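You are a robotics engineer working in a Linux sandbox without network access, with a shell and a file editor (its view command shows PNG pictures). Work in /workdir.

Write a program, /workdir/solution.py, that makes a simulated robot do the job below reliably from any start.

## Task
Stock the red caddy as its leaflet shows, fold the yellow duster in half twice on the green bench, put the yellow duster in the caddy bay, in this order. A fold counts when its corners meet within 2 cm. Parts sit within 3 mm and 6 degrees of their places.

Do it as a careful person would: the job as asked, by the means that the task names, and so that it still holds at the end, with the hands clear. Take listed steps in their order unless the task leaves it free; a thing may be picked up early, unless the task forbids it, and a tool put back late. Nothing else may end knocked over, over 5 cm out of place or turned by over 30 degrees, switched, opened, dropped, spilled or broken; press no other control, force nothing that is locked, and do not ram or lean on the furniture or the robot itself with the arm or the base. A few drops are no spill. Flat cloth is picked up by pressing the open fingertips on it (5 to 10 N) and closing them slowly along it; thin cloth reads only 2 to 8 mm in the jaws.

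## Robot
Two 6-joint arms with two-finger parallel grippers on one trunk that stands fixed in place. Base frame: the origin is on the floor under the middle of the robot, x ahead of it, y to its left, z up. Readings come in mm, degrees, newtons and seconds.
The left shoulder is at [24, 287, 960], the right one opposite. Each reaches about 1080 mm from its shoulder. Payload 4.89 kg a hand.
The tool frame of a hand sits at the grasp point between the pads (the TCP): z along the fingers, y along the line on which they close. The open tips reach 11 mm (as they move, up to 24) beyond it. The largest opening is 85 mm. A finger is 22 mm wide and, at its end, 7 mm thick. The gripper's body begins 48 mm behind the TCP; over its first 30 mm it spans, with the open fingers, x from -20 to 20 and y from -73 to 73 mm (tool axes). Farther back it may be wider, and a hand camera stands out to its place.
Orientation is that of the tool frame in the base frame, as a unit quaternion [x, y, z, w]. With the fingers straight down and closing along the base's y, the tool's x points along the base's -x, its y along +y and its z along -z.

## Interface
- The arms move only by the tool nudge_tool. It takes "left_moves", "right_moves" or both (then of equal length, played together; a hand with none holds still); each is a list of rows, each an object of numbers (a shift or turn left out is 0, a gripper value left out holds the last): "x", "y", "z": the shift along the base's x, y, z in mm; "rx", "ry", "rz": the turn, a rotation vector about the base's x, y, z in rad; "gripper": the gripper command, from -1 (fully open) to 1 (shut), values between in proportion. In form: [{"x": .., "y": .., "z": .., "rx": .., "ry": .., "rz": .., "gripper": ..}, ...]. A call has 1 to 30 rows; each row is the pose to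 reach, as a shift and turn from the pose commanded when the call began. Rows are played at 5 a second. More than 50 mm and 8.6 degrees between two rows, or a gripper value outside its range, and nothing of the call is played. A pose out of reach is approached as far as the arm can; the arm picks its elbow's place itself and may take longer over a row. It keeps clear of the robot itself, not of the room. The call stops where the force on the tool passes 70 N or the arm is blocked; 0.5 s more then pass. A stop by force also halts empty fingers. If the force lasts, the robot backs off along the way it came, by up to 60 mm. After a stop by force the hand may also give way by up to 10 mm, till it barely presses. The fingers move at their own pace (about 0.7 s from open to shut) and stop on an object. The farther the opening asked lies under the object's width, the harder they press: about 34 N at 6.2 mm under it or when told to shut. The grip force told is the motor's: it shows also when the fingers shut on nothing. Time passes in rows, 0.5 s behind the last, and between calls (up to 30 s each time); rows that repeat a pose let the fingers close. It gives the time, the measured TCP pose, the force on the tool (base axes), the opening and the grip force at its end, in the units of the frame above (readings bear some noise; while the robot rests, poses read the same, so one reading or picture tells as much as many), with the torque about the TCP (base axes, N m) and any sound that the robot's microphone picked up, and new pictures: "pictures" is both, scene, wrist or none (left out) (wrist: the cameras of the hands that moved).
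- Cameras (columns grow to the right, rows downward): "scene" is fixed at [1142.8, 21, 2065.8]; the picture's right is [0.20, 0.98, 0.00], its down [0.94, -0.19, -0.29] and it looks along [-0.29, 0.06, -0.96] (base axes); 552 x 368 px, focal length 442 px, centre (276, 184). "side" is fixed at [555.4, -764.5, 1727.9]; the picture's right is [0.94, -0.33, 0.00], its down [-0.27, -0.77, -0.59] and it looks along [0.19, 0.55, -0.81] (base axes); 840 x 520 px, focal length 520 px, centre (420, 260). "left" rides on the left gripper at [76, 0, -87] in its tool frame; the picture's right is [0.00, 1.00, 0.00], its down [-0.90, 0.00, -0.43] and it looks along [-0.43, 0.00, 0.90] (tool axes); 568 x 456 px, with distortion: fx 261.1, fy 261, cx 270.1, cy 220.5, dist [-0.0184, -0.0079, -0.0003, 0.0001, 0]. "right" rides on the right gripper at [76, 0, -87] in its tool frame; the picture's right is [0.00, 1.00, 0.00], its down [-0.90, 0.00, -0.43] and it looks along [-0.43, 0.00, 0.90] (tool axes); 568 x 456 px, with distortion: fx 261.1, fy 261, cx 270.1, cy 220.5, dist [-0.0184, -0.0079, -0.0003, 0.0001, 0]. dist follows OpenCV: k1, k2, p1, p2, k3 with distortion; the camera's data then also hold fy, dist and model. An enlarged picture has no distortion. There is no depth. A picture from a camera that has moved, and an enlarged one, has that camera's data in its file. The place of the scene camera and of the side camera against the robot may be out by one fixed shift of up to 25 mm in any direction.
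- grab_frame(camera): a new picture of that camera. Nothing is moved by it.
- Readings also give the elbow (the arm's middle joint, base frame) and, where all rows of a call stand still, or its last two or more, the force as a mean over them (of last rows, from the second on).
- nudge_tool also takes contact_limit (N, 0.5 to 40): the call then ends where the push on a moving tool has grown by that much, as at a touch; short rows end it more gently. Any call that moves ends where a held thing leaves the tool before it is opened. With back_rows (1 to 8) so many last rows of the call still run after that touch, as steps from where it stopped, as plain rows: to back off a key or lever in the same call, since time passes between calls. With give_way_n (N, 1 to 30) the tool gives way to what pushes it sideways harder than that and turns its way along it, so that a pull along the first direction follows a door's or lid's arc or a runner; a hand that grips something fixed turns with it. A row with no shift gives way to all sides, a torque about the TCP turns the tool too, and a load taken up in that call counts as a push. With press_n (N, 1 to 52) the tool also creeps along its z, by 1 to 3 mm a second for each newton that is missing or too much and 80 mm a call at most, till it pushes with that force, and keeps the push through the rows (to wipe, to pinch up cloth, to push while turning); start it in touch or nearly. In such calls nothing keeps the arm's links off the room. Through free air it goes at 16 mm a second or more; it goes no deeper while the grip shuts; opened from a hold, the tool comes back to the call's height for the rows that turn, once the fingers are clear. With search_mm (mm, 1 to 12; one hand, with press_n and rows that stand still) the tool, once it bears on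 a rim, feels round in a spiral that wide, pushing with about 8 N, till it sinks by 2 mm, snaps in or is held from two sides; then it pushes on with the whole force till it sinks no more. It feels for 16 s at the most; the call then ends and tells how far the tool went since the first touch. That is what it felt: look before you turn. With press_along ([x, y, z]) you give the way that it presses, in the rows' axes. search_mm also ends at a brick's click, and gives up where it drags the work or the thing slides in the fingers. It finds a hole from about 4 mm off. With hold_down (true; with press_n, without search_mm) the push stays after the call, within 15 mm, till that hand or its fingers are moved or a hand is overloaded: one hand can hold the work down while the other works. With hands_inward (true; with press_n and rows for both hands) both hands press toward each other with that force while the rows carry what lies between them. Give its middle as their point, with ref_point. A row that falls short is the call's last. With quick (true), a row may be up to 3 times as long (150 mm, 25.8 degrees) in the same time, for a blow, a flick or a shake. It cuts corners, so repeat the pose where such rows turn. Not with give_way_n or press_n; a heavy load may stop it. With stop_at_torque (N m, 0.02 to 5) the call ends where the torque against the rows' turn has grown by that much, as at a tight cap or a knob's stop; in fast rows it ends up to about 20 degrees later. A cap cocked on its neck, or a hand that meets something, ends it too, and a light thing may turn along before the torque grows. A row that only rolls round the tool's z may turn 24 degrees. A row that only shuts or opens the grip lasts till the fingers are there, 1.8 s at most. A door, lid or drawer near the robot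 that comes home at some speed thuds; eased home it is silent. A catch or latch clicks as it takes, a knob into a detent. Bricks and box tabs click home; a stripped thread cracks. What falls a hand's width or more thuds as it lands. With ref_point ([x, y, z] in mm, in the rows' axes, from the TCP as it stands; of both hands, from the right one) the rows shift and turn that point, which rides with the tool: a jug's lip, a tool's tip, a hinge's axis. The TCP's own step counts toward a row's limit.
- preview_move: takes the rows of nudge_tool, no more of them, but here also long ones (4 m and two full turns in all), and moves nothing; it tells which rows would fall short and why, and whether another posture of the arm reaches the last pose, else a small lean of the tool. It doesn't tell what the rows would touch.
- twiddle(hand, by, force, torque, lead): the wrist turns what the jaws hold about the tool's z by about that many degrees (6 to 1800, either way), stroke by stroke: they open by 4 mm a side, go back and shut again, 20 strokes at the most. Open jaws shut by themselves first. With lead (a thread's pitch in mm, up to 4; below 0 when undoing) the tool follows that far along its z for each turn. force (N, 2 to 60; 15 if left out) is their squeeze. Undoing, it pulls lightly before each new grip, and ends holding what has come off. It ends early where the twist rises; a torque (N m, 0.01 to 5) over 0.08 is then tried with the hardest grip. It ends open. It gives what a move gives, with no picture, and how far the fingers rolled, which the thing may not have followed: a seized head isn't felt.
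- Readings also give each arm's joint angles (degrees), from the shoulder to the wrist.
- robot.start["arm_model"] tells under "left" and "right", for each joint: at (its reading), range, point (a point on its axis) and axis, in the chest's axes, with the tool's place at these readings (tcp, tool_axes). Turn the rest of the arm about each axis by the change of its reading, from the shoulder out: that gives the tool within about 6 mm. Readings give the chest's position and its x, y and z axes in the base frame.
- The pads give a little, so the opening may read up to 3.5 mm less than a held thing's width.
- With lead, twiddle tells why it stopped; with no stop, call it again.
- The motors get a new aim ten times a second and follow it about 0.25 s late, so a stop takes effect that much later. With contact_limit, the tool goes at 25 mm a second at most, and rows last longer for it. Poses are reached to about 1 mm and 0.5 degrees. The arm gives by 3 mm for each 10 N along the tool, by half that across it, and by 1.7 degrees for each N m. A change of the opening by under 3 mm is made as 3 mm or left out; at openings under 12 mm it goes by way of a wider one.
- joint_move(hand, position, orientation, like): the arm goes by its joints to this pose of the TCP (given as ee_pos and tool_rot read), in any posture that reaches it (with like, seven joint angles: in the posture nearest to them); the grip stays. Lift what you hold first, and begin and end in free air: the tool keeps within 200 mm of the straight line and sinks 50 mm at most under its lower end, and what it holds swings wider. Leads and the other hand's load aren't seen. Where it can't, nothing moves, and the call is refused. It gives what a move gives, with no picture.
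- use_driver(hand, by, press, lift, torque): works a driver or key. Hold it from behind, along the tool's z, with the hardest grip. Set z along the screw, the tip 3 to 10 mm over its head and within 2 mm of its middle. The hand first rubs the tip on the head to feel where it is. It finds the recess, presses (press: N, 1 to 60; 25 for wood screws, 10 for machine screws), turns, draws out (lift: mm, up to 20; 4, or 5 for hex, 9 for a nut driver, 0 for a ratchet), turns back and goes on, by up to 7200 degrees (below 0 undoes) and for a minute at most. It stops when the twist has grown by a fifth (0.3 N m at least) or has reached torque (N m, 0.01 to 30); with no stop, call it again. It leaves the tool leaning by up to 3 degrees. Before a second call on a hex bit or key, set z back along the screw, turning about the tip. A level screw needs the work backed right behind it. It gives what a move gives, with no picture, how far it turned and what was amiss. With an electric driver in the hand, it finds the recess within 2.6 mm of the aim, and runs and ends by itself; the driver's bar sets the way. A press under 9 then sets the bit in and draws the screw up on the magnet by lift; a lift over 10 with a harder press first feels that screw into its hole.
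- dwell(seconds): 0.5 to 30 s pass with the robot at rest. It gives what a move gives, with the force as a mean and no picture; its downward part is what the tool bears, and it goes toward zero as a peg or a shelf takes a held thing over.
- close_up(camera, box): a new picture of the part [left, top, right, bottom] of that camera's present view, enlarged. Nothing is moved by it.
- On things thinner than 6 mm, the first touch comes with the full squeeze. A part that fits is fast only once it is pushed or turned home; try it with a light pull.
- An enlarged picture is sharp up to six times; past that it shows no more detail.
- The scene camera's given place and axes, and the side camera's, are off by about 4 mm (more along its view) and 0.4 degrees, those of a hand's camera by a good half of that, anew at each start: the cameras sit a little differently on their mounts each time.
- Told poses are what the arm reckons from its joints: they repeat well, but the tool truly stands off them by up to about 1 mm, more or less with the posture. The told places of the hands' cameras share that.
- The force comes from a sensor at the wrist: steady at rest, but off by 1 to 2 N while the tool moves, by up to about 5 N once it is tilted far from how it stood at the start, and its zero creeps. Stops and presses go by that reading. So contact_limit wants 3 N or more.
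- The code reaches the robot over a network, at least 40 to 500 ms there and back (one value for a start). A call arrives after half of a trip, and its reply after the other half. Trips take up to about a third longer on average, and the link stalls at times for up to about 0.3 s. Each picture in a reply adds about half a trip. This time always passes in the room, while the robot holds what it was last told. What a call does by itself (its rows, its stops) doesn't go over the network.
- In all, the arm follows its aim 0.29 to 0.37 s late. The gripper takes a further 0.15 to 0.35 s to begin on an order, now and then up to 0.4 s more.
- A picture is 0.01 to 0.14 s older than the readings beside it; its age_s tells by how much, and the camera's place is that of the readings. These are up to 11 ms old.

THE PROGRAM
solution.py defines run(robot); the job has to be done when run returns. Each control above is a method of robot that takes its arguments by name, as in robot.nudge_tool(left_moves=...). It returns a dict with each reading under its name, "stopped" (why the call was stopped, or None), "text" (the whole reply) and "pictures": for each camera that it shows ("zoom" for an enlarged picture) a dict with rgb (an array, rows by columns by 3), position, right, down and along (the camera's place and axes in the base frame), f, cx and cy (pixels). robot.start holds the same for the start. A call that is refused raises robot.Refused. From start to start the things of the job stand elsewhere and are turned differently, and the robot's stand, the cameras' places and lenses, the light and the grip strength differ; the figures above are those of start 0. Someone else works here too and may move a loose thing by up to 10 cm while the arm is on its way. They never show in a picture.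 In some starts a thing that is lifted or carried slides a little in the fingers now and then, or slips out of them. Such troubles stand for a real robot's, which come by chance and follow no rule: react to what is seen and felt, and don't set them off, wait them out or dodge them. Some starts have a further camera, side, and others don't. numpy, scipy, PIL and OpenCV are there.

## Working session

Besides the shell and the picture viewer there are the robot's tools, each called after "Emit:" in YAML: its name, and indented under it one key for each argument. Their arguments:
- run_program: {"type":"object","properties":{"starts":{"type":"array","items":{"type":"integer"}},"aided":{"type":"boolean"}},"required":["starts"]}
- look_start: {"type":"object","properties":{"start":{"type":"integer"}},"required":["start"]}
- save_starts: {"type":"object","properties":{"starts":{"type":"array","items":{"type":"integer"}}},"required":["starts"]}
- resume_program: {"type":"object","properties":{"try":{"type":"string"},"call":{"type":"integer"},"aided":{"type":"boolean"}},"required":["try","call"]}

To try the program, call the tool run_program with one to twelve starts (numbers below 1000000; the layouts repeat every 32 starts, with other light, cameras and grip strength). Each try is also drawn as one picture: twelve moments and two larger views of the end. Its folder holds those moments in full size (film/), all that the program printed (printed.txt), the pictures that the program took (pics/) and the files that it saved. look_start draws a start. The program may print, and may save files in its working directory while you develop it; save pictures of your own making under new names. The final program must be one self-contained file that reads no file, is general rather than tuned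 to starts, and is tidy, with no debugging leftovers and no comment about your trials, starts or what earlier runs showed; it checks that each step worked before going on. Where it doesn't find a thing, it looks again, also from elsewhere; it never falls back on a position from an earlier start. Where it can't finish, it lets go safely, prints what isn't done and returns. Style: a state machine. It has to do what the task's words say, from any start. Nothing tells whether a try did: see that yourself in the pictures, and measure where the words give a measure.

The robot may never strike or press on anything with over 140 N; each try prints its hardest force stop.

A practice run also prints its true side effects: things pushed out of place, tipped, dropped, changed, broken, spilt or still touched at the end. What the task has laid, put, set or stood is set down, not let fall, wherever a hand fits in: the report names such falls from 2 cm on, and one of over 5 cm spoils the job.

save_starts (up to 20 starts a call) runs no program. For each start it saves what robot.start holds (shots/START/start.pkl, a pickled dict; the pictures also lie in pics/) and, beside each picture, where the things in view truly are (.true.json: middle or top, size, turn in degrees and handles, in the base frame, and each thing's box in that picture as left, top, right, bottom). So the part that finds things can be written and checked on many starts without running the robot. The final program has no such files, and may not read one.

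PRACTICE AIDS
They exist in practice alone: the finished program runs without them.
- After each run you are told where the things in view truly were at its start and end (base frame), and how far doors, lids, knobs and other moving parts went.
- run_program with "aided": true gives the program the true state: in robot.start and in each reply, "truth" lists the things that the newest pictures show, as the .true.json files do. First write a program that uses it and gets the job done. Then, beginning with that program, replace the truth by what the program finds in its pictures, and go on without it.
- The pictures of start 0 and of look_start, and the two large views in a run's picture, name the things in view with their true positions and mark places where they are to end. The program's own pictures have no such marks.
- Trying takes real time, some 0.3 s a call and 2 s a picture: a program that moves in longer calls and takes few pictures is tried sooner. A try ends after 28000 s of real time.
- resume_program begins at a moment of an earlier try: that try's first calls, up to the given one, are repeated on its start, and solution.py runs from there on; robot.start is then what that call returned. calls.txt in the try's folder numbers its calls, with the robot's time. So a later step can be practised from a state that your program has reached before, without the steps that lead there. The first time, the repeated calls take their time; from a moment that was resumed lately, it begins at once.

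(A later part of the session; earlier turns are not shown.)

View /tmp/a.png

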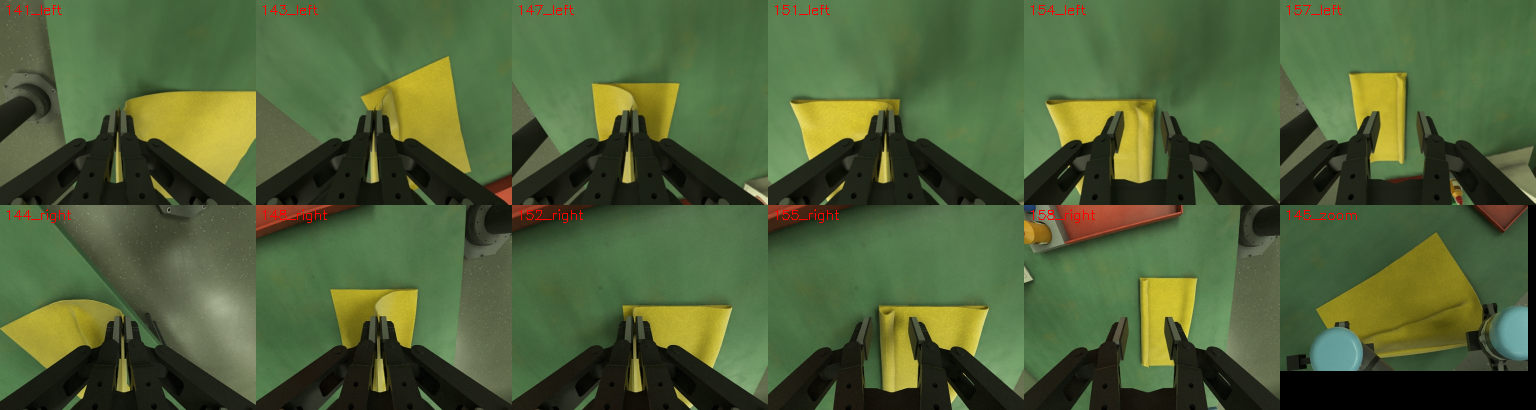

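```bash
cd /workdir; ls; ls runs | tail -20; cat mk; cat src/10_base.py
```

```text
exp
mk
pics
runs
shots
solution.py
src
start0
tools
004_start3
005_start3
006_start3
007_start7
008_start7
009_start7
010_start7
011_start0
012_start10
012_start19
012_start7
013_start19
014_start7
015_start7
#!/bin/bash
cd /workdir; cat src/[1-8]*.py "$@" > solution.py
"""Stock the red caddy, fold the yellow duster in half twice and lay it in the caddy's bay.

Lengths are in mm, angles in degrees, places in the robot's base frame.
"""
from collections import namedtuple

import cv2
import numpy as np
from scipy import ndimage
from scipy.spatial.transform import Rotation

SIDES = ("left", "right")
UP = np.array([0.0, 0.0, 1.0])
BENCH_Z = 740.0

# The caddy in its own axes: from the bay's middle on the bench, toward the rack, leftward, up.
BAY_HALF = (106.5, 146.0)
CADDY_NEAR, CADDY_FAR, CADDY_HALF_WIDTH = -110.5, 175.5, 150.0
FLOOR_HEIGHT, RIM_HEIGHT, CHAMFER = 4.0, 26.0, 1.5
HOLE_ROW = 141.0

# profile: (radius, height) from the foot up; bands: (from, to, colour) along the height;
# grips: heights at which the pads may take it; hole: its place along the rack and its radius.
Bottle = namedtuple("Bottle", "name profile bands grips hole hole_radius")
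BOTTLES = (  # in the order of the leaflet's steps
    Bottle("oil dropper", ((17, 0), (17, 60), (9.3, 70), (9.3, 82), (5, 82), (1.8, 102)),
           ((0, 70, "orange"), (70, 102, "red")), (48, 52), 125.0, 17.9),
    Bottle("thread locker", ((9.5, 0), (9.5, 48), (7, 48), (7, 56), (3, 70)),
           ((0, 48, "blue"), (48, 70, "white")), (45,), 80.0, 10.4),
    Bottle("grease pot", ((23, 0), (23, 37), (24, 37), (24, 54), (23, 55)),
           ((37, 55, "green"),), (46,), 29.7, 23.9),
    Bottle("sealant stick", ((12, 0), (12, 74), (11, 75)),
           ((0, 75, "yellow"),), (58, 64), -23.0, 12.9),
    Bottle("leak tester", ((20, 0), (20, 66), (13, 76), (13, 94)),
           ((0, 76, "white"), (76, 94, "blue")), (52, 57), -73.0, 20.9),
    Bottle("graphite puffer", ((14.5, 0), (14.5, 74.5), (13, 76)),
           ((0, 76, "black"),), (58, 65), -126.0, 15.4),
)

Pose = namedtuple("Pose", "pos rot")
Stand = namedtuple("Stand", "foot axis")


class Setback(Exception):
    """A step did not work; the state machine decides how to go on."""


# ---------------------------------------------------------------- geometry

def unit(v):
    v = np.asarray(v, float)
    return v / np.linalg.norm(v, axis=-1, keepdims=True)


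def span(a, b):
    """The distance between two points as seen from above."""
    return float(np.hypot(a[0] - b[0], a[1] - b[1]))


def level(v):
    return unit([v[0], v[1], 0.0])


def toward(heading):
    return np.array([np.cos(np.radians(heading)), np.sin(np.radians(heading)), 0.0])


def heading_of(v):
    return float(np.degrees(np.arctan2(v[1], v[0])))


def left_of(v):
    return np.cross(UP, v)


def above(point, height):
    """The point at this height over the bench."""
    return np.array([point[0], point[1], BENCH_Z + height])


def turn(axis, angle):
    return Rotation.from_rotvec(unit(axis) * np.radians(angle)).as_matrix()


def rotation_between(a, b):
    return Rotation.from_matrix(b @ a.T).as_rotvec()


def blend(a, b, share):
    rot = Rotation.from_rotvec(share * rotation_between(a.rot, b.rot)).as_matrix() @ a.rot
    return Pose(a.pos + share * (b.pos - a.pos), rot)


def shifted(pose, by):
    return Pose(pose.pos + by, pose.rot)


def tool_axes(ahead, tilt, up=UP):
    """Fingers pointing against `up`, leaned toward `ahead`; the camera is on the side ahead."""
    sin, cos = np.sin(np.radians(tilt)), np.cos(np.radians(tilt))
    x, z = ahead * cos + up * sin, ahead * sin - up * cos
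    return np.column_stack([x, np.cross(z, x), z])


def across(axis):
    """Two unit vectors square to the axis and to each other."""
    first = unit(np.cross(axis, [0.0, 1.0, 0.0] if abs(axis[2]) > 0.7 else UP))
    return first, np.cross(axis, first)


def bottle_radius(bottle):
    return max(radius for radius, _ in bottle.profile)


def bottle_height(bottle):
    return bottle.profile[-1][1]


def radius_at(bottle, height):
    radii, heights = np.transpose(bottle.profile)
    return np.interp(height, heights, radii, left=-1.0, right=-1.0)


def upright(stand):
    return stand.axis[2] > 0.9


class Caddy:
    """Where the caddy stands."""

    def __init__(self, x, y, heading):
        self.place = np.array([x, y, heading], float)
        self.origin = above((x, y), 0.0)
        self.ahead = toward(heading)
        self.axes = np.array([self.ahead, left_of(self.ahead), UP])

    def to_base(self, local):
        return self.origin + np.asarray(local, float) @ self.axes

    def to_local(self, points):
        return (np.asarray(points, float) - self.origin) @ self.axes.T

    def seat(self, bottle):
        """Where this bottle's foot belongs."""
        return self.to_base([HOLE_ROW, bottle.hole, FLOOR_HEIGHT])

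    def covers(self, points, margin=0.0):
        u, v, _ = np.moveaxis(self.to_local(points), -1, 0)
        return ((u > CADDY_NEAR - margin) & (u < CADDY_FAR + margin)
                & (np.abs(v) < CADDY_HALF_WIDTH + margin))

    def ground(self, points):
        """The height of what a thing would rest on at these places."""
        on_rack = self.to_local(points)[..., 0] > BAY_HALF[0]
        return BENCH_Z + self.covers(points) * np.where(on_rack, RIM_HEIGHT, FLOOR_HEIGHT)
```

```bash
cd /workdir; cat src/20_arm.py; cat src/30_plan.py
```

```text
# ---------------------------------------------------------------- the arms' shape and reach

SHOULDER = {"left": np.array([60.0, 420.0, 960.0]), "right": np.array([60.0, -420.0, 960.0])}
WRIST_OFFSET = {"left": -134.0, "right": 134.0}
UPPER_ARM, FOREARM, WRIST_LINK, TOOL_LENGTH = 425.0, 392.0, 100.0, 242.0
LONGEST_STRETCH, WIDEST_ROLL, WIDEST_OPENING = 811.0, 170.0, 85.0
CAMERA_ON_TOOL = np.array([76.0, 0.0, -87.0])
CAMERA_LEAN = 25.5

Posture = namedtuple("Posture", "stretch roll sway links")


def tip_reach(opening):
    """How far the fingertips stand beyond the TCP."""
    return 24.0 - 13.0 * (max(opening - 5.0, 0.0) / 80.0) ** 2.4


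def wrist_axes(side, pos, fingers):
    """The wrist's middle, the arm's outward and sideways axes, and the wrist link's axis."""
    wrist = pos - TOOL_LENGTH * fingers
    out = wrist - SHOULDER[side]
    skew = np.arcsin(np.clip(WRIST_OFFSET[side] / np.hypot(out[0], out[1]), -1.0, 1.0))
    radial = toward(heading_of(out) - np.degrees(skew))
    sideways = left_of(radial)
    return wrist, radial, sideways, unit(np.cross(fingers, sideways))


def posture(side, pose):
    """How far the arm is stretched, its last joint rolled and its tool swayed, and its links."""
    fingers = pose.rot[:, 2]
    wrist, radial, sideways, link = wrist_axes(side, pose.pos, fingers)
    knee = wrist - WRIST_LINK * link
    out, rise = (knee - SHOULDER[side]) @ radial, knee[2] - SHOULDER[side][2]
    stretch = np.hypot(out, rise)
    bend = (UPPER_ARM ** 2 + stretch ** 2 - FOREARM ** 2) / (2 * UPPER_ARM * stretch)
    slope = np.arctan2(rise, out) + np.arccos(np.clip(bend, -1.0, 1.0))
    elbow = SHOULDER[side] + UPPER_ARM * (radial * np.cos(slope) + UP * np.sin(slope))
    offset = WRIST_OFFSET[side] * sideways
    links = ((elbow, knee - offset), (knee - 1.25 * offset, knee),
             (knee - 25 * link, wrist), (wrist - 25 * fingers, wrist + 95 * fingers))
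    roll = np.degrees(np.arctan2(link @ pose.rot[:, 1], -link @ pose.rot[:, 0]))
    return Posture(stretch, roll, np.degrees(np.arcsin(fingers @ sideways)), links)


def reachable(side, pose):
    arm = posture(side, pose)
    return 250 < arm.stretch < LONGEST_STRETCH and abs(arm.roll) < WIDEST_ROLL and abs(arm.sway) < 60


def rolled(side, pos, fingers, roll):
    """The pose with these fingers and this angle of the last joint."""
    x = turn(fingers, roll) @ -wrist_axes(side, pos, fingers)[3]
    return Pose(pos, np.column_stack([x, np.cross(fingers, x), fingers]))


def hand_boxes(opening):
    """The gripper as boxes in tool axes: their lower and their upper corners."""
    gap, tip = opening / 2, tip_reach(opening)
    finger = [(11, gap, gap + 7, tip - 38, tip),
              (11, gap + 7, gap + 12.5, tip - 38, tip - 6),
              (18, gap - 2, gap + 18, tip - 50, tip - 37),
              (18, gap - 2, gap + 33, tip - 62, tip - 43),
              (20, 10, (gap + 33 + 62 + 0.16 * opening) / 2, tip - 80, tip - 60),
              (20, 10, 62 + 0.16 * opening, -96, tip - 78)]
    boxes = [((-x, y0, z0), (x, y1, z1)) for x, y0, y1, z0, z1 in finger]
    boxes += [((-x, -y1, z0), (x, -y0, z1)) for x, y0, y1, z0, z1 in finger]
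    boxes += [((-20, -32, -104), (20, 32, -48)), ((-38, -38, -160), (38, 38, -103)),
              ((-56, -18, -122), (-28, 18, -84)), ((37, -18, -128), (100, 18, -84))]
    return np.array(boxes, float).transpose(1, 0, 2)


def box_corners(boxes):
    picks = np.array([[i, j, k] for i in (0, 1) for j in (0, 1) for k in (0, 1)], bool)
    return np.where(picks, boxes[1][:, None], boxes[0][:, None])


def hand_gap(pose, opening, points):
    """The least distance from the gripper to the points."""
    local = (points - pose.pos) @ pose.rot
    local = local[np.linalg.norm(local - [20, 0, -65], axis=1) < 150]
    if not len(local):
        return 50.0
    low, high = hand_boxes(opening)
    outside = np.maximum(low - local[:, None], local[:, None] - high).clip(min=0)
    return float(np.sqrt((outside ** 2).sum(axis=2).min()))


def lowest_point(pose, opening):
    return float(pose.pos[2] + (box_corners(hand_boxes(opening)) @ pose.rot[2]).min())


def link_gap(side, pose, points, radius=48.0):
    """The least distance from the forearm and the wrist to the points."""
    gap = np.inf
    for a, b in posture(side, pose).links:
        share = np.clip((points - a) @ (b - a) / ((b - a) @ (b - a)), 0, 1)
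        gap = min(gap, np.linalg.norm(points - a - share[:, None] * (b - a), axis=1).min())
    return float(gap - radius)


def bottle_points(bottle, stand, step=5.0, around=20):
    """Points all over a bottle's skin."""
    top = bottle_height(bottle)
    heights = np.linspace(0, top, int(top / step) + 1)
    radii = np.append(radius_at(bottle, heights), [bottle.profile[-1][0] / 2, 0.0])
    heights = np.append(heights, [top, top])
    angles = np.linspace(0, 2 * np.pi, around, endpoint=False)
    first, second = across(stand.axis)
    ring = np.outer(np.cos(angles), first) + np.outer(np.sin(angles), second)
    return (stand.foot + heights[:, None, None] * stand.axis + radii[:, None, None] * ring).reshape(-1, 3)


def grid(us, vs, heights):
    return np.stack(np.meshgrid(us, vs, heights), axis=-1).reshape(-1, 3)


def caddy_points(caddy):
    """Points on the caddy's walls and rack, and on a slope behind it for the leaflet."""
    lengthwise = np.arange(CADDY_NEAR, CADDY_FAR, 6.0)
    crosswise = np.linspace(-CADDY_HALF_WIDTH, CADDY_HALF_WIDTH, 51)
    wall = [RIM_HEIGHT / 2, RIM_HEIGHT]
    leaflet = grid([CADDY_FAR + 15], np.arange(-330, 331, 20.0), np.arange(0, 270, 20.0))
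    leaflet[:, 0] += 0.55 * leaflet[:, 2]
    return caddy.to_base(np.vstack([
        grid(lengthwise, [-CADDY_HALF_WIDTH, -BAY_HALF[1], BAY_HALF[1], CADDY_HALF_WIDTH], wall),
        grid([CADDY_NEAR, -BAY_HALF[0], BAY_HALF[0]], crosswise, wall),
        grid(np.linspace(BAY_HALF[0], CADDY_FAR, 10), crosswise, [RIM_HEIGHT]), leaflet]))


# ---------------------------------------------------------------- moving

class Rig:
    """The robot's controls, in absolute poses."""

    def __init__(self, robot):
        self.robot = robot
        self.reading = robot.start

    def pose(self, side):
        return Pose(np.array(self.reading[side + "_ee_pos"], float),
                    Rotation.from_quat(self.reading[side + "_tool_rot"]).as_matrix())

    def opening(self, side):
        return self.reading[side + "_grip_width"]

    def force(self, side):
        return np.array(self.reading[side + "_force"], float)

    def picture(self, camera):
        return self.robot.grab_frame(camera=camera)["pictures"][camera]

    def close_up(self, camera, box):
        return self.robot.close_up(camera=camera, box=[int(edge) for edge in box])["pictures"]["zoom"]

    def play(self, steps, **options):
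        """Play rows of (pose, opening) for each side; gives the reason of a stop, or None."""
        base = {side: self.pose(side) for side in steps}
        for first in range(0, len(next(iter(steps.values()))), 30):
            moves = {}
            for side, rows in steps.items():
                part = rows[first:first + 30]
                moves[side + "_moves"] = [self.row(base[side], *row) for row in part]
                base[side] = part[-1][0]
            self.reading = self.robot.nudge_tool(**moves, **options)
            if self.reading["stopped"]:
                return self.reading["stopped"]
        return None

    @staticmethod
    def row(base, pose, opening):
        change = np.concatenate([pose.pos - base.pos, rotation_between(base.rot, pose.rot)])
        row = dict(zip(("x", "y", "z", "rx", "ry", "rz"), (round(float(c), 5) for c in change)))
        if opening is not None:
            row["gripper"] = float(np.clip(1 - 2 * opening / WIDEST_OPENING, -1, 1))
        return row

    def move(self, paths, pace=45.0, opening=None, rest=0, **options):
        """Take the hands together through their lists of poses, `pace` mm a row at most."""
        steps = {side: [] for side in paths}
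        here = {side: self.pose(side) for side in paths}
        for goals in zip(*paths.values()):
            goals = dict(zip(paths, goals))
            count = max(1, int(np.ceil(max(
                max(np.linalg.norm(goals[side].pos - here[side].pos) / pace,
                    np.degrees(np.linalg.norm(rotation_between(here[side].rot, goals[side].rot))) / 8.0)
                for side in paths))))
            for side in paths:
                steps[side] += [(blend(here[side], goals[side], (k + 1) / count), opening)
                                for k in range(count)]
            here = goals
        return self.play({side: rows + rows[-1:] * rest for side, rows in steps.items()}, **options)

    def reach(self, paths, **options):
        """A move that has to arrive."""
        stop = self.move(paths, **options)
        if stop:
            raise Setback(stop)
        for side, path in paths.items():
            if np.linalg.norm(self.pose(side).pos - path[-1].pos) > 8:
                raise Setback(f"the {side} hand fell short")

    def settle(self, side, goal, within=0.35):
        """Take out what is left between the hand and its goal."""
        for _ in range(3):
            if np.linalg.norm(self.pose(side).pos - goal.pos) < within:
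                return
            self.reach({side: [goal]}, pace=10.0, rest=1)

    def grip(self, sides, openings, **options):
        """Take the jaws through these openings with the hands at rest."""
        return self.play({side: [(self.pose(side), opening) for opening in openings] for side in sides},
                         **options)

    def travel(self, goals, floor, opening=None):
        """Take empty hands to their goals: up over the floor, across, then down."""
        paths = {}
        legs = 1
        for side, goal in goals.items():
            legs = max(legs, int(abs(posture(side, goal).roll - posture(side, self.pose(side)).roll) / 38) + 1,
                       int(span(goal.pos, self.pose(side).pos) / 220) + 1)
        for side, goal in goals.items():
            start = self.pose(side)
            rolls = posture(side, start).roll, posture(side, goal).roll
            path = []
            for share in np.linspace(0, 1, legs + 1):
                pos = start.pos + share * (goal.pos - start.pos)
                fingers = unit(start.rot[:, 2] + share * (goal.rot[:, 2] - start.rot[:, 2]))
                pos[2] = max(pos[2], floor + 26)
                path.append(rolled(side, pos, fingers, rolls[0] + share * (rolls[1] - rolls[0])))
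            paths[side] = path + [goal]
        self.reach(paths, opening=opening)


# ---------------------------------------------------------------- planning a bottle's way

Grasp = namedtuple("Grasp", "tilt height depth")
Plan = namedtuple("Plan", "score side grasp pick place")
PICK_SLACK, RELEASE_SLACK = 20.0, 7.0


def grasp_pose(stand, ahead, grasp):
    rot = tool_axes(ahead, grasp.tilt, stand.axis)
    return Pose(stand.foot + grasp.height * stand.axis - grasp.depth * rot[:, 2], rot)


class Room:
    """What the hand has to keep clear of while it handles one bottle."""

    def __init__(self, caddy, others, bench_edge):
        self.caddy, self.bench_edge = caddy, bench_edge
        self.bottles = np.vstack([np.zeros((1, 3))] + [bottle_points(*other) for other in others.items()])
        self.fixed = caddy_points(caddy)
        self.coarse = np.vstack([self.bottles[::5], self.fixed[::5]])

    def gap(self, side, pose, opening):
        """The room around the arm; close to the bench and the caddy a small gap will do."""
        lowest_link = min([np.inf] + [end[2] for link in posture(side, pose).links for end in link
                                      if end[0] > self.bench_edge - 60])
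        return min(hand_gap(pose, opening, self.bottles),
                   3 * hand_gap(pose, opening, self.fixed),
                   5 * (lowest_point(pose, opening) - self.caddy.ground(pose.pos).clip(max=BENCH_Z + FLOOR_HEIGHT)),
                   link_gap(side, pose, self.coarse) / 2, (lowest_link - 48 - BENCH_Z) / 2)


def grasps_for(bottle, stand):
    if upright(stand):
        return [Grasp(tilt, height, 6.0) for tilt in (30, 36, 42, 22, 12) for height in bottle.grips]
    radius = bottle.profile[0][0]
    tip = tip_reach(2 * radius)
    depths = {tilt: tip - (radius - 2 - 11 * np.cos(np.radians(tilt))) / np.sin(np.radians(tilt))
              for tilt in (58, 66, 74)}
    return [Grasp(tilt, bottle.grips[0] - 6, max(depth, 6.0)) for tilt, depth in depths.items()]


def holds_at(room, side, stand, grasp, opening, lift):
    """The poses for a grasp on a bottle that the arm reaches, each with a score."""
    found = []
    for ahead in [toward(h) for h in range(-130, 131, 8)] if upright(stand) else [-UP]:
        pose = grasp_pose(stand, ahead, grasp)
        if not (reachable(side, pose) and reachable(side, shifted(pose, lift * UP))):
            continue
        arm = posture(side, pose)
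        strain = max(arm.stretch - 790, 0) / 8 + abs(arm.sway) / 25 + max(abs(arm.roll) - 163, 0) / 4
        found.append((min(room.gap(side, pose, opening), 12.0), strain, pose))
    return found


def joins(side, pick, place):
    """Whether the wrist can turn straight from one pose to the other."""
    path = [shifted(blend(pick, place, share), 70 * UP) for share in np.linspace(0, 1, 9)]
    rolls = [posture(side, pose).roll for pose in path]
    return all(reachable(side, pose) for pose in path) and np.abs(np.diff(rolls)).max() < 60


def plan_move(room, bottle, stand, goal, sides=SIDES, least_gap=2.5):
    """The best way to take a bottle from where it is and stand it with its foot at the goal."""
    best = None
    width = 2 * bottle_radius(bottle)
    own_skin = bottle_points(bottle, stand)
    for side in sides:
        for grasp in grasps_for(bottle, stand):
            places = holds_at(room, side, Stand(goal, UP), grasp, width + RELEASE_SLACK, 70)
            places = [place for place in places if place[0] > least_gap]
            picks = holds_at(room, side, stand, grasp, width + PICK_SLACK, 70) if places else []
            picks = [pick for pick in picks
                     if pick[0] > least_gap and hand_gap(pick[2], width + PICK_SLACK, own_skin) > 3]
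            pairs = [(min(pick[0], place[0]) + 0.2 * (pick[0] + place[0]) - pick[1] - place[1]
                      - abs(grasp.tilt - 30) / 8, pick[2], place[2]) for pick in picks for place in places]
            for score, pick, place in sorted(pairs, key=lambda pair: -pair[0]):
                if best and score <= best.score:
                    break
                if joins(side, pick, place):
                    best = Plan(score, side, grasp, pick, place)
    return best


def low_route(room, side, bottle, held, corners):
    """Poses along the corners, each no higher than hand and bottle need to pass over things."""
    width = 2 * bottle_radius(bottle)
    skin = bottle_points(bottle, held, step=12.0, around=10)
    wanted = min(10.0, room.gap(side, corners[0], width) - 1, room.gap(side, corners[-1], width) - 1)

    def passes(pose):
        points = pose.pos + skin @ pose.rot.T
        near = room.bottles[np.linalg.norm(room.bottles - points.mean(axis=0), axis=1) < 90]
        return (points[:, 2].min() > BENCH_Z + RIM_HEIGHT + 7 and room.gap(side, pose, width) > wanted
                and not (len(near) and np.linalg.norm(points[:, None] - near, axis=2).min() < 11))

    route = [corners[0]]
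    for a, b in zip(corners, corners[1:]):
        count = int(max(span(a.pos, b.pos) / 18, np.linalg.norm(rotation_between(a.rot, b.rot)) / 0.12)) + 1
        route += [blend(a, b, (k + 1) / count) for k in range(count)]
    lifts = [next((lift for lift in range(0, 160, 5) if passes(shifted(pose, lift * UP))), 160)
             for pose in route]
    lifts = ndimage.maximum_filter1d(lifts, 3, mode="nearest")
    return [shifted(pose, lift * UP) for pose, lift in zip(route, lifts)]


def carry_route(room, side, bottle, held, pick, place):
    """The lowest of a few ways from over the pick to over the place."""
    caddy = room.caddy
    doorstep = shifted(place, -60 * caddy.ahead)
    inner = np.array([BAY_HALF[0] - 60, BAY_HALF[1] - 60, 0.0])
    in_bay = caddy.to_base(caddy.to_local(pick.pos).clip(-inner, inner))
    detour = Pose(np.append(in_bay[:2], pick.pos[2]), pick.rot)
    routes = [low_route(room, side, bottle, held, corners)
              for corners in ([pick, doorstep, place], [pick, detour, doorstep, place], [pick, place])]
    routes = [route for route in routes if all(reachable(side, pose) for pose in route)] or routes[-1:]
    return min(routes, key=lambda route: sum(pose.pos[2] - pick.pos[2] - 25 for pose in route))
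```

```bash
cd /workdir; cat exp/a1.py; cat exp/clib.py; cat exp/c1.py; cat tools/common.py tools/S.py tools/show.sh
```

```text
np.set_printoptions(precision=1, suppress=True, linewidth=200)
def project(p,X):
    d=np.asarray(X,float)-p['position']
    z=d@p['along']; x=d@p['right']/z; y=d@p['down']/z
    return np.stack([p['cx']+p['f']*x,p['cy']+p['f']*y],-1)
import json
def run(robot):
    rig=Rig(robot); T={}; log=[]
    def see(r,tag):
        for t in r.get('truth') or []: T[t['name']]=t
        log.append(dict(tag=tag,truth=r.get('truth'),pose={s:[rig.pose(s).pos.tolist(),rig.pose(s).rot.tolist(),rig.opening(s)] for s in SIDES}))
        json.dump(log,open('log.json','w'))
        return r
    def look(side,tag): return see(robot.grab_frame(camera=side),tag)['pictures'][side]
    see(robot.start,'start')
    cad=Caddy(*T['caddy bay']['top'][:2],0); edge=T['green bench']['top'][0]-340
    rig.travel({'left':Pose(np.array([520,480,1050.]),tool_axes(toward(180),0))},900)
    rot=tool_axes(toward(35),25.5)
    rig.travel({'right':Pose(cad.to_base([-60,0,440])-rot@CAMERA_ON_TOOL,rot)},900,opening=85); look('right','survey')
    for b in BOTTLES:
        st={k:Stand(np.array(T[k.name]['centre'])-UP*bottle_height(k)/2,UP) for k in BOTTLES}
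        room=Room(cad,{k:v for k,v in st.items() if k!=b},edge)
        p=plan_move(room,b,st[b],cad.seat(b)); s=p.side; w=2*bottle_radius(b)
        rig.travel({s:shifted(p.pick,UP*(bottle_height(b)+40-p.grasp.height))},860,opening=w+PICK_SLACK); look(s,'hover '+b.name)
        now=np.array(T[b.name]['centre'])-UP*bottle_height(b)/2
        if span(now,st[b].foot)>2:
            print('MOVED',b.name,now,st[b].foot); st[b]=Stand(now,UP)
            p=plan_move(room,b,st[b],cad.seat(b)); s=p.side
            rig.travel({s:shifted(p.pick,UP*(bottle_height(b)+40-p.grasp.height))},860,opening=w+PICK_SLACK)
        rig.reach({s:[p.pick]},pace=20); e0=rig.pose(s).pos-p.pick.pos; rig.settle(s,p.pick); e1=rig.pose(s).pos-p.pick.pos
        rig.grip([s],[w+8,w+2,w-3,0,0,0]); look(s,'grasp '+b.name)
        print(b.name,s,p.grasp,'err',e0,e1,'w',rig.opening(s),rig.reading[s+'_grip_force'],rig.force(s),T[b.name]['centre'],st[b].foot)
        held=Stand((st[b].foot-p.pick.pos)@p.pick.rot,UP@p.pick.rot)
        route=carry_route(room,s,b,held,p.pick,p.place)
        stop=rig.move({s:route},pace=30)
        rig.settle(s,route[-1]); look(s,'over '+b.name)
        print('  over',stop,'w',rig.opening(s),rig.force(s),T[b.name]['centre'],T[b.name]['tilt'],cad.seat(b),rig.pose(s).pos-route[-1].pos, np.degrees(rotation_between(rig.pose(s).rot,route[-1].rot)))
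        if rig.opening(s)<5: print('LOST'); look('scene','lost'); return
        stop=rig.move({s:[shifted(p.place,-3*UP)]},pace=4,contact_limit=6); look(s,'in '+b.name)
        print('  down',stop and stop[:40],rig.pose(s).pos-p.place.pos,rig.force(s),T[b.name]['centre'],T[b.name]['tilt'])
        rig.grip([s],[w+RELEASE_SLACK]*3)
        rig.reach({s:[shifted(p.place,UP*(bottle_height(b)+40-p.grasp.height))]},pace=25); look(s,'after '+b.name)
        print('  end',T[b.name]['centre'],T[b.name]['tilt'],rig.reading['clock'])
    rig.travel({'right':Pose(np.array([520,-250,1000.]),tool_axes(toward(120),0))},900); look('scene','end')
np.set_printoptions(precision=1, suppress=True, linewidth=200)
A=np.array
def prj(p,X):
    d=np.asarray(X,float)-p['position']
    z=d@p['along']; x=d@p['right']/z; y=d@p['down']/z
    return np.stack([p['cx']+p['f']*x,p['cy']+p['f']*y],-1)
class X:
    def __init__(s,robot):
        s.r=robot; s.rig=Rig(robot); s.T={}; s.cams={}; s.look('scene')
        s.cad=Caddy(*s.T['caddy bay']['top'][:2],0); s.edge=s.T['green bench']['top'][0]-340
    def see(s,r):
        for t in r.get('truth') or []: s.T[t['name']]=t
        return r
    def look(s,c):
        s.cams[c]=s.see(s.r.grab_frame(camera=c))['pictures'][c]; return s.cams[c]
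    def zoom(s,cam,P,half):
        p=s.cams[cam] if cam in ('scene','side') and cam in s.cams else s.look(cam)
        c=prj(p,P); H,W=p['rgb'].shape[:2]; hw=half*p['f']/np.linalg.norm(A(P)-p['position']); hh=hw*H/W
        c=np.clip(c,[hw,hh],[W-hw,H-hh])
        return s.see(s.r.close_up(camera=cam,box=[int(c[0]-hw),int(c[1]-hh),int(c[0]+hw),int(c[1]+hh)]))['pictures']['zoom']
    def cor(s,tag='',cam='left'):
        if cam: s.look(cam)
        t=s.T['yellow duster']; c=A(t['own_corners'])
        D=lambda i,j: round(float(np.linalg.norm(c[i]-c[j])))
        print(tag,c.astype(int).tolist(),'top',t['top_z'],'| 03:',D(0,3),'12:',D(1,2),'01:',D(0,1),'23:',D(2,3),'02:',D(0,2),'13:',D(1,3),'open',t['lies_open'],'w',s.rig.opening('left'),s.rig.opening('right'),'t',s.rig.reading['clock'])
        return c
    def pinch(s,P,R,w,n=7,rows=10):
        rig=s.rig
        rig.travel({h:Pose(above(P[h],60),R[h]) for h in P},790,opening=w)
        rig.reach({h:[Pose(above(P[h],33),R[h])] for h in P})
        rig.grip(list(P),[w]*5,press_n=n)
        print('  touch',[(rig.pose(h).pos,rig.force(h)[2]) for h in P])
        st=rig.grip(list(P),list(np.linspace(w,0,rows))+[0,0],press_n=n)
        print('  pinched',[(rig.opening(h),rig.reading[h+'_grip_force']) for h in P],st)
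    def pair(s,M,hd,z,W,lean=0,inward=0):
        u=toward(hd); o={}
        for h,g in (('left',1),('right',-1)):
            R=turn(left_of(u),lean)@tool_axes(g*left_of(u),-inward)
            o[h]=Pose(above(A(M[:2])+g*W/2*left_of(u)[:2],z)-24*R[:,2],R)
        return o
    def go(s,ps,**k):
        for p in ps:
            for h in p:
                if not reachable(h,p[h]): print('   !! reach',h,p[h].pos,posture(h,p[h])[:3])
        st=s.rig.move({h:[p[h] for p in ps] for h in ps[0]},**k)
        if st: print('   stop',st)
def run(robot):
    x=X(robot); rig=x.rig; c=x.cor('start',None)
    uL=level(c[3]-c[0]); uR=level(c[2]-c[1]); a,ins,w=16,13,42
    P={'left':c[0]+uL*a-left_of(uL)*ins,'right':c[1]+uR*a+left_of(uR)*ins}
    R={'left':tool_axes(left_of(uL),0),'right':tool_axes(-left_of(uR),0)}
    rig.travel({h:Pose(above(P[h],150),R[h]) for h in P},870,opening=w)
    x.pinch(P,R,w)
    W=296-2*ins-2; M=(P['left']+P['right'])/2; hd=heading_of(left_of(P['right']-P['left']))
    x.go([x.pair(M,hd,25,span(P['left'],P['right'])),x.pair(M,hd,50,W)],pace=12); x.cor('lifted')
    H=-38; u=toward(H); v=left_of(u)
    B=A([x.edge+150,x.cad.origin[1]+150+45,0]); T=B+v*148
    x.go([x.pair(M+[40,0,0],hd,130,W),x.pair(T-u*150,H,160,W),x.pair(T-u*220,H,70,W)],pace=20); c=x.cor('dragged'); x.look('right'); x.zoom('scene',above(T-u*100,0),260)
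    v=level(c[3]-c[2]); u=-left_of(v); hd=heading_of(u); T=(c[2]+c[3])/2; print(hd,T)
    x.go([x.pair(T-u*150,hd,135,W),x.pair(T-u*80,hd,80,W)],pace=15); x.cor('mid'); x.look('right')
    x.go([x.pair(T-u*15,hd,18,W)],pace=10); x.cor('over'); x.look('right'); print([rig.pose(h).pos for h in P])
    rig.grip(SIDES,[10,20,30,40,40]); x.cor('open'); x.look('right')
    x.go([x.pair(T-u*15,hd,160,W)],pace=25); x.cor('up'); x.look('right')
import pickle, cv2, numpy as np, json, sys, glob, os
from mont import mont
def load(s):
    d=pickle.load(open(f'/workdir/shots/{s}/start.pkl','rb'))
    T={}
    for f in glob.glob(f'/workdir/shots/{s}/pics/*.true.json'):
        for t in json.load(open(f))['things']: T[t['name']]=t
    return d,T
def loadpic(f):
    p=json.load(open(f[:-4]+'.json'))
    for k in ('position','right','down','along','dist'):
        if k in p: p[k]=np.array(p[k],float)
    p['rgb']=cv2.imread(f)[...,::-1].copy()
    return p
def proj(p,X):
    d=np.asarray(X,float)-p['position']
    z=d@p['along']; x=d@p['right']/z; y=d@p['down']/z
    if 'dist' in p:
        k1,k2,p1,p2,k3=p['dist']; r2=x*x+y*y; g=1+k1*r2+k2*r2*r2+k3*r2**3
        x,y=x*g+2*p1*x*y+p2*(r2+2*x*x),y*g+p1*(r2+2*y*y)+2*p2*x*y
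    return np.stack([p['cx']+p['f']*x,p['cy']+p.get('fy',p['f'])*y],-1)
def rect(p,x0,x1,y0,y1,z,s=1):
    xs=np.arange(x1,x0,-1/s); ys=np.arange(y1,y0,-1/s)
    X=np.stack(np.broadcast_arrays(xs[:,None],ys[None,:],z),-1)
    uv=(proj(p,X)-0.5).astype(np.float32)
    return cv2.remap(p['rgb'],uv[...,0],uv[...,1],cv2.INTER_CUBIC)
import glob
exec(''.join(open(f).read() for f in sorted(glob.glob('/workdir/src/[1-8]*.py'))))
#!/bin/bash
# show.sh cols scale glob...   (newest run)
rm -f /tmp/a.png; cd /workdir; d=$(ls -d runs/* | tail -1); c=$1; s=$2; shift; shift; f=""
for g in "$@"; do f="$f $(ls $d/pics/$g.png 2>/dev/null)"; done
python3 tools/mont.py /tmp/a.png $c $s $f; echo $d
```

View /workdir/start0/pics/000_scene.png

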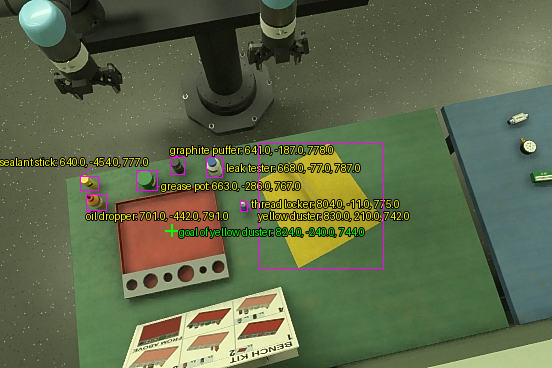

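```bash
cd /workdir; ls runs/015_start7 runs/015_start7/pics runs/015_start7/film; cat runs/015_start7/printed.txt; tail -30 runs/015_start7/calls.txt; cat tools/mont.py
```

```text
runs/015_start7:
calls.txt
film
film.png
pics
printed.txt
solution.py

runs/015_start7/film:
00_191s.png
01_191s.png
02_191s.png
03_191s.png
04_191s.png
05_202s.png
06_202s.png
07_213s.png
08_213s.png
09_225s.png
10_225s.png
11_232s.png

runs/015_start7/pics:
131_scene.json
131_scene.png
132_scene.json
132_scene.png
141_left.json
141_left.png
143_left.json
143_left.png
144_right.json
144_right.png
145_zoom.json
145_zoom.png
147_left.json
147_left.png
148_right.json
148_right.png
151_left.json
151_left.png
152_right.json
152_right.png
154_left.json
154_left.png
155_right.json
155_right.png
157_left.json
157_left.png
158_right.json
158_right.png
start [[671, 399, 741], [690, 140, 741], [984, 139, 741], [964, 434, 741]] top 770.0 | 03: 295 12: 294 01: 260 23: 296 02: 407 13: 402 open 0.94 w 85.1 36.3 t 190.9
  touch [(array([689. , 388. , 763.3]), np.float64(7.4)), (array([707.6, 153.2, 762.5]), np.float64(7.7))]
  pinched [(4.4, 4.1), (3.2, 7.7)] None
lifted [[685, 420, 788], [708, 125, 786], [962, 146, 741], [938, 438, 741]] top 800.0 | 03: 258 12: 259 01: 296 23: 293 02: 392 13: 391 open 0.86 w 2.3 2.8 t 212.8
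dragged [[765, 377, 812], [585, 144, 810], [813, 56, 741], [875, 345, 741]] top 824.0 | 03: 135 12: 254 01: 294 23: 296 02: 332 13: 360 open 0.64 w 2.3 2.8 t 217.4
-12.108295777023137 [844.  200.5 741. ]
mid [[797, 364, 821], [735, 76, 820], [812, 56, 741], [875, 345, 741]] top 834.0 | 03: 113 12: 112 01: 295 23: 296 02: 319 13: 313 open 0.49 w 2.3 2.8 t 221.8
over [[860, 351, 760], [799, 62, 758], [812, 56, 741], [876, 345, 741]] top 772.0 | 03: 26 12: 22 01: 295 23: 296 02: 299 13: 294 open 0.45 w 2.3 2.8 t 225.1
[array([857.3, 334.5, 782. ]), array([801.4,  72.3, 781.9])]
open [[851, 350, 754], [795, 62, 746], [812, 56, 741], [876, 345, 741]] top 757.0 | 03: 29 12: 19 01: 294 23: 296 02: 297 13: 294 open 0.46 w 40.5 39.6 t 228.8
up [[851, 350, 754], [795, 62, 746], [812, 56, 741], [876, 345, 741]] top 757.0 | 03: 29 12: 19 01: 294 23: 296 02: 297 13: 294 open 0.46 w 40.5 39.6 t 231.3
100 183.3 s grab_frame
101 185.2 s nudge_tool
102 186.6 s nudge_tool
103 186.8 s grab_frame
104 190.7 s nudge_tool
105 190.9 s grab_frame
106 191.1 s grab_frame
107 197.2 s nudge_tool
108 198.8 s nudge_tool
109 199.9 s nudge_tool
110 201.7 s nudge_tool
111 210.9 s nudge_tool
112 212.8 s nudge_tool
113 212.9 s grab_frame
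114 217.4 s nudge_tool
115 217.6 s grab_frame
116 217.8 s grab_frame
117 218.1 s close_up
118 221.8 s nudge_tool
119 221.9 s grab_frame
120 222.2 s grab_frame
121 225.1 s nudge_tool
122 225.3 s grab_frame
123 225.5 s grab_frame
124 228.8 s nudge_tool
125 229.0 s grab_frame
126 229.2 s grab_frame
127 231.3 s nudge_tool
128 231.5 s grab_frame
129 231.7 s grab_frame
import cv2, numpy as np, sys
def mont(ims,cols):
    h=max(i.shape[0] for i in ims); w=max(i.shape[1] for i in ims)
    rows=(len(ims)+cols-1)//cols
    o=np.zeros((rows*h,cols*w,3),np.uint8)
    for k,i in enumerate(ims):
        o[k//cols*h:k//cols*h+i.shape[0],k%cols*w:k%cols*w+i.shape[1]]=i
    return o
if __name__=='__main__':
    out,cols,scale=sys.argv[1],int(sys.argv[2]),float(sys.argv[3])
    ims=[]
    for f in sys.argv[4:]:
        i=cv2.imread(f); i=cv2.resize(i,None,fx=scale,fy=scale,interpolation=cv2.INTER_AREA if scale<1 else cv2.INTER_CUBIC)
        cv2.putText(i,f.split('/')[-1][:-4],(4,14),0,0.45,(0,0,255),1); ims.append(i)
    cv2.imwrite(out,mont(ims,cols))
```

```bash
cd /workdir; tools/show.sh 3 0.8 '15[1-8]_*'
```

```text
runs/015_start7
```

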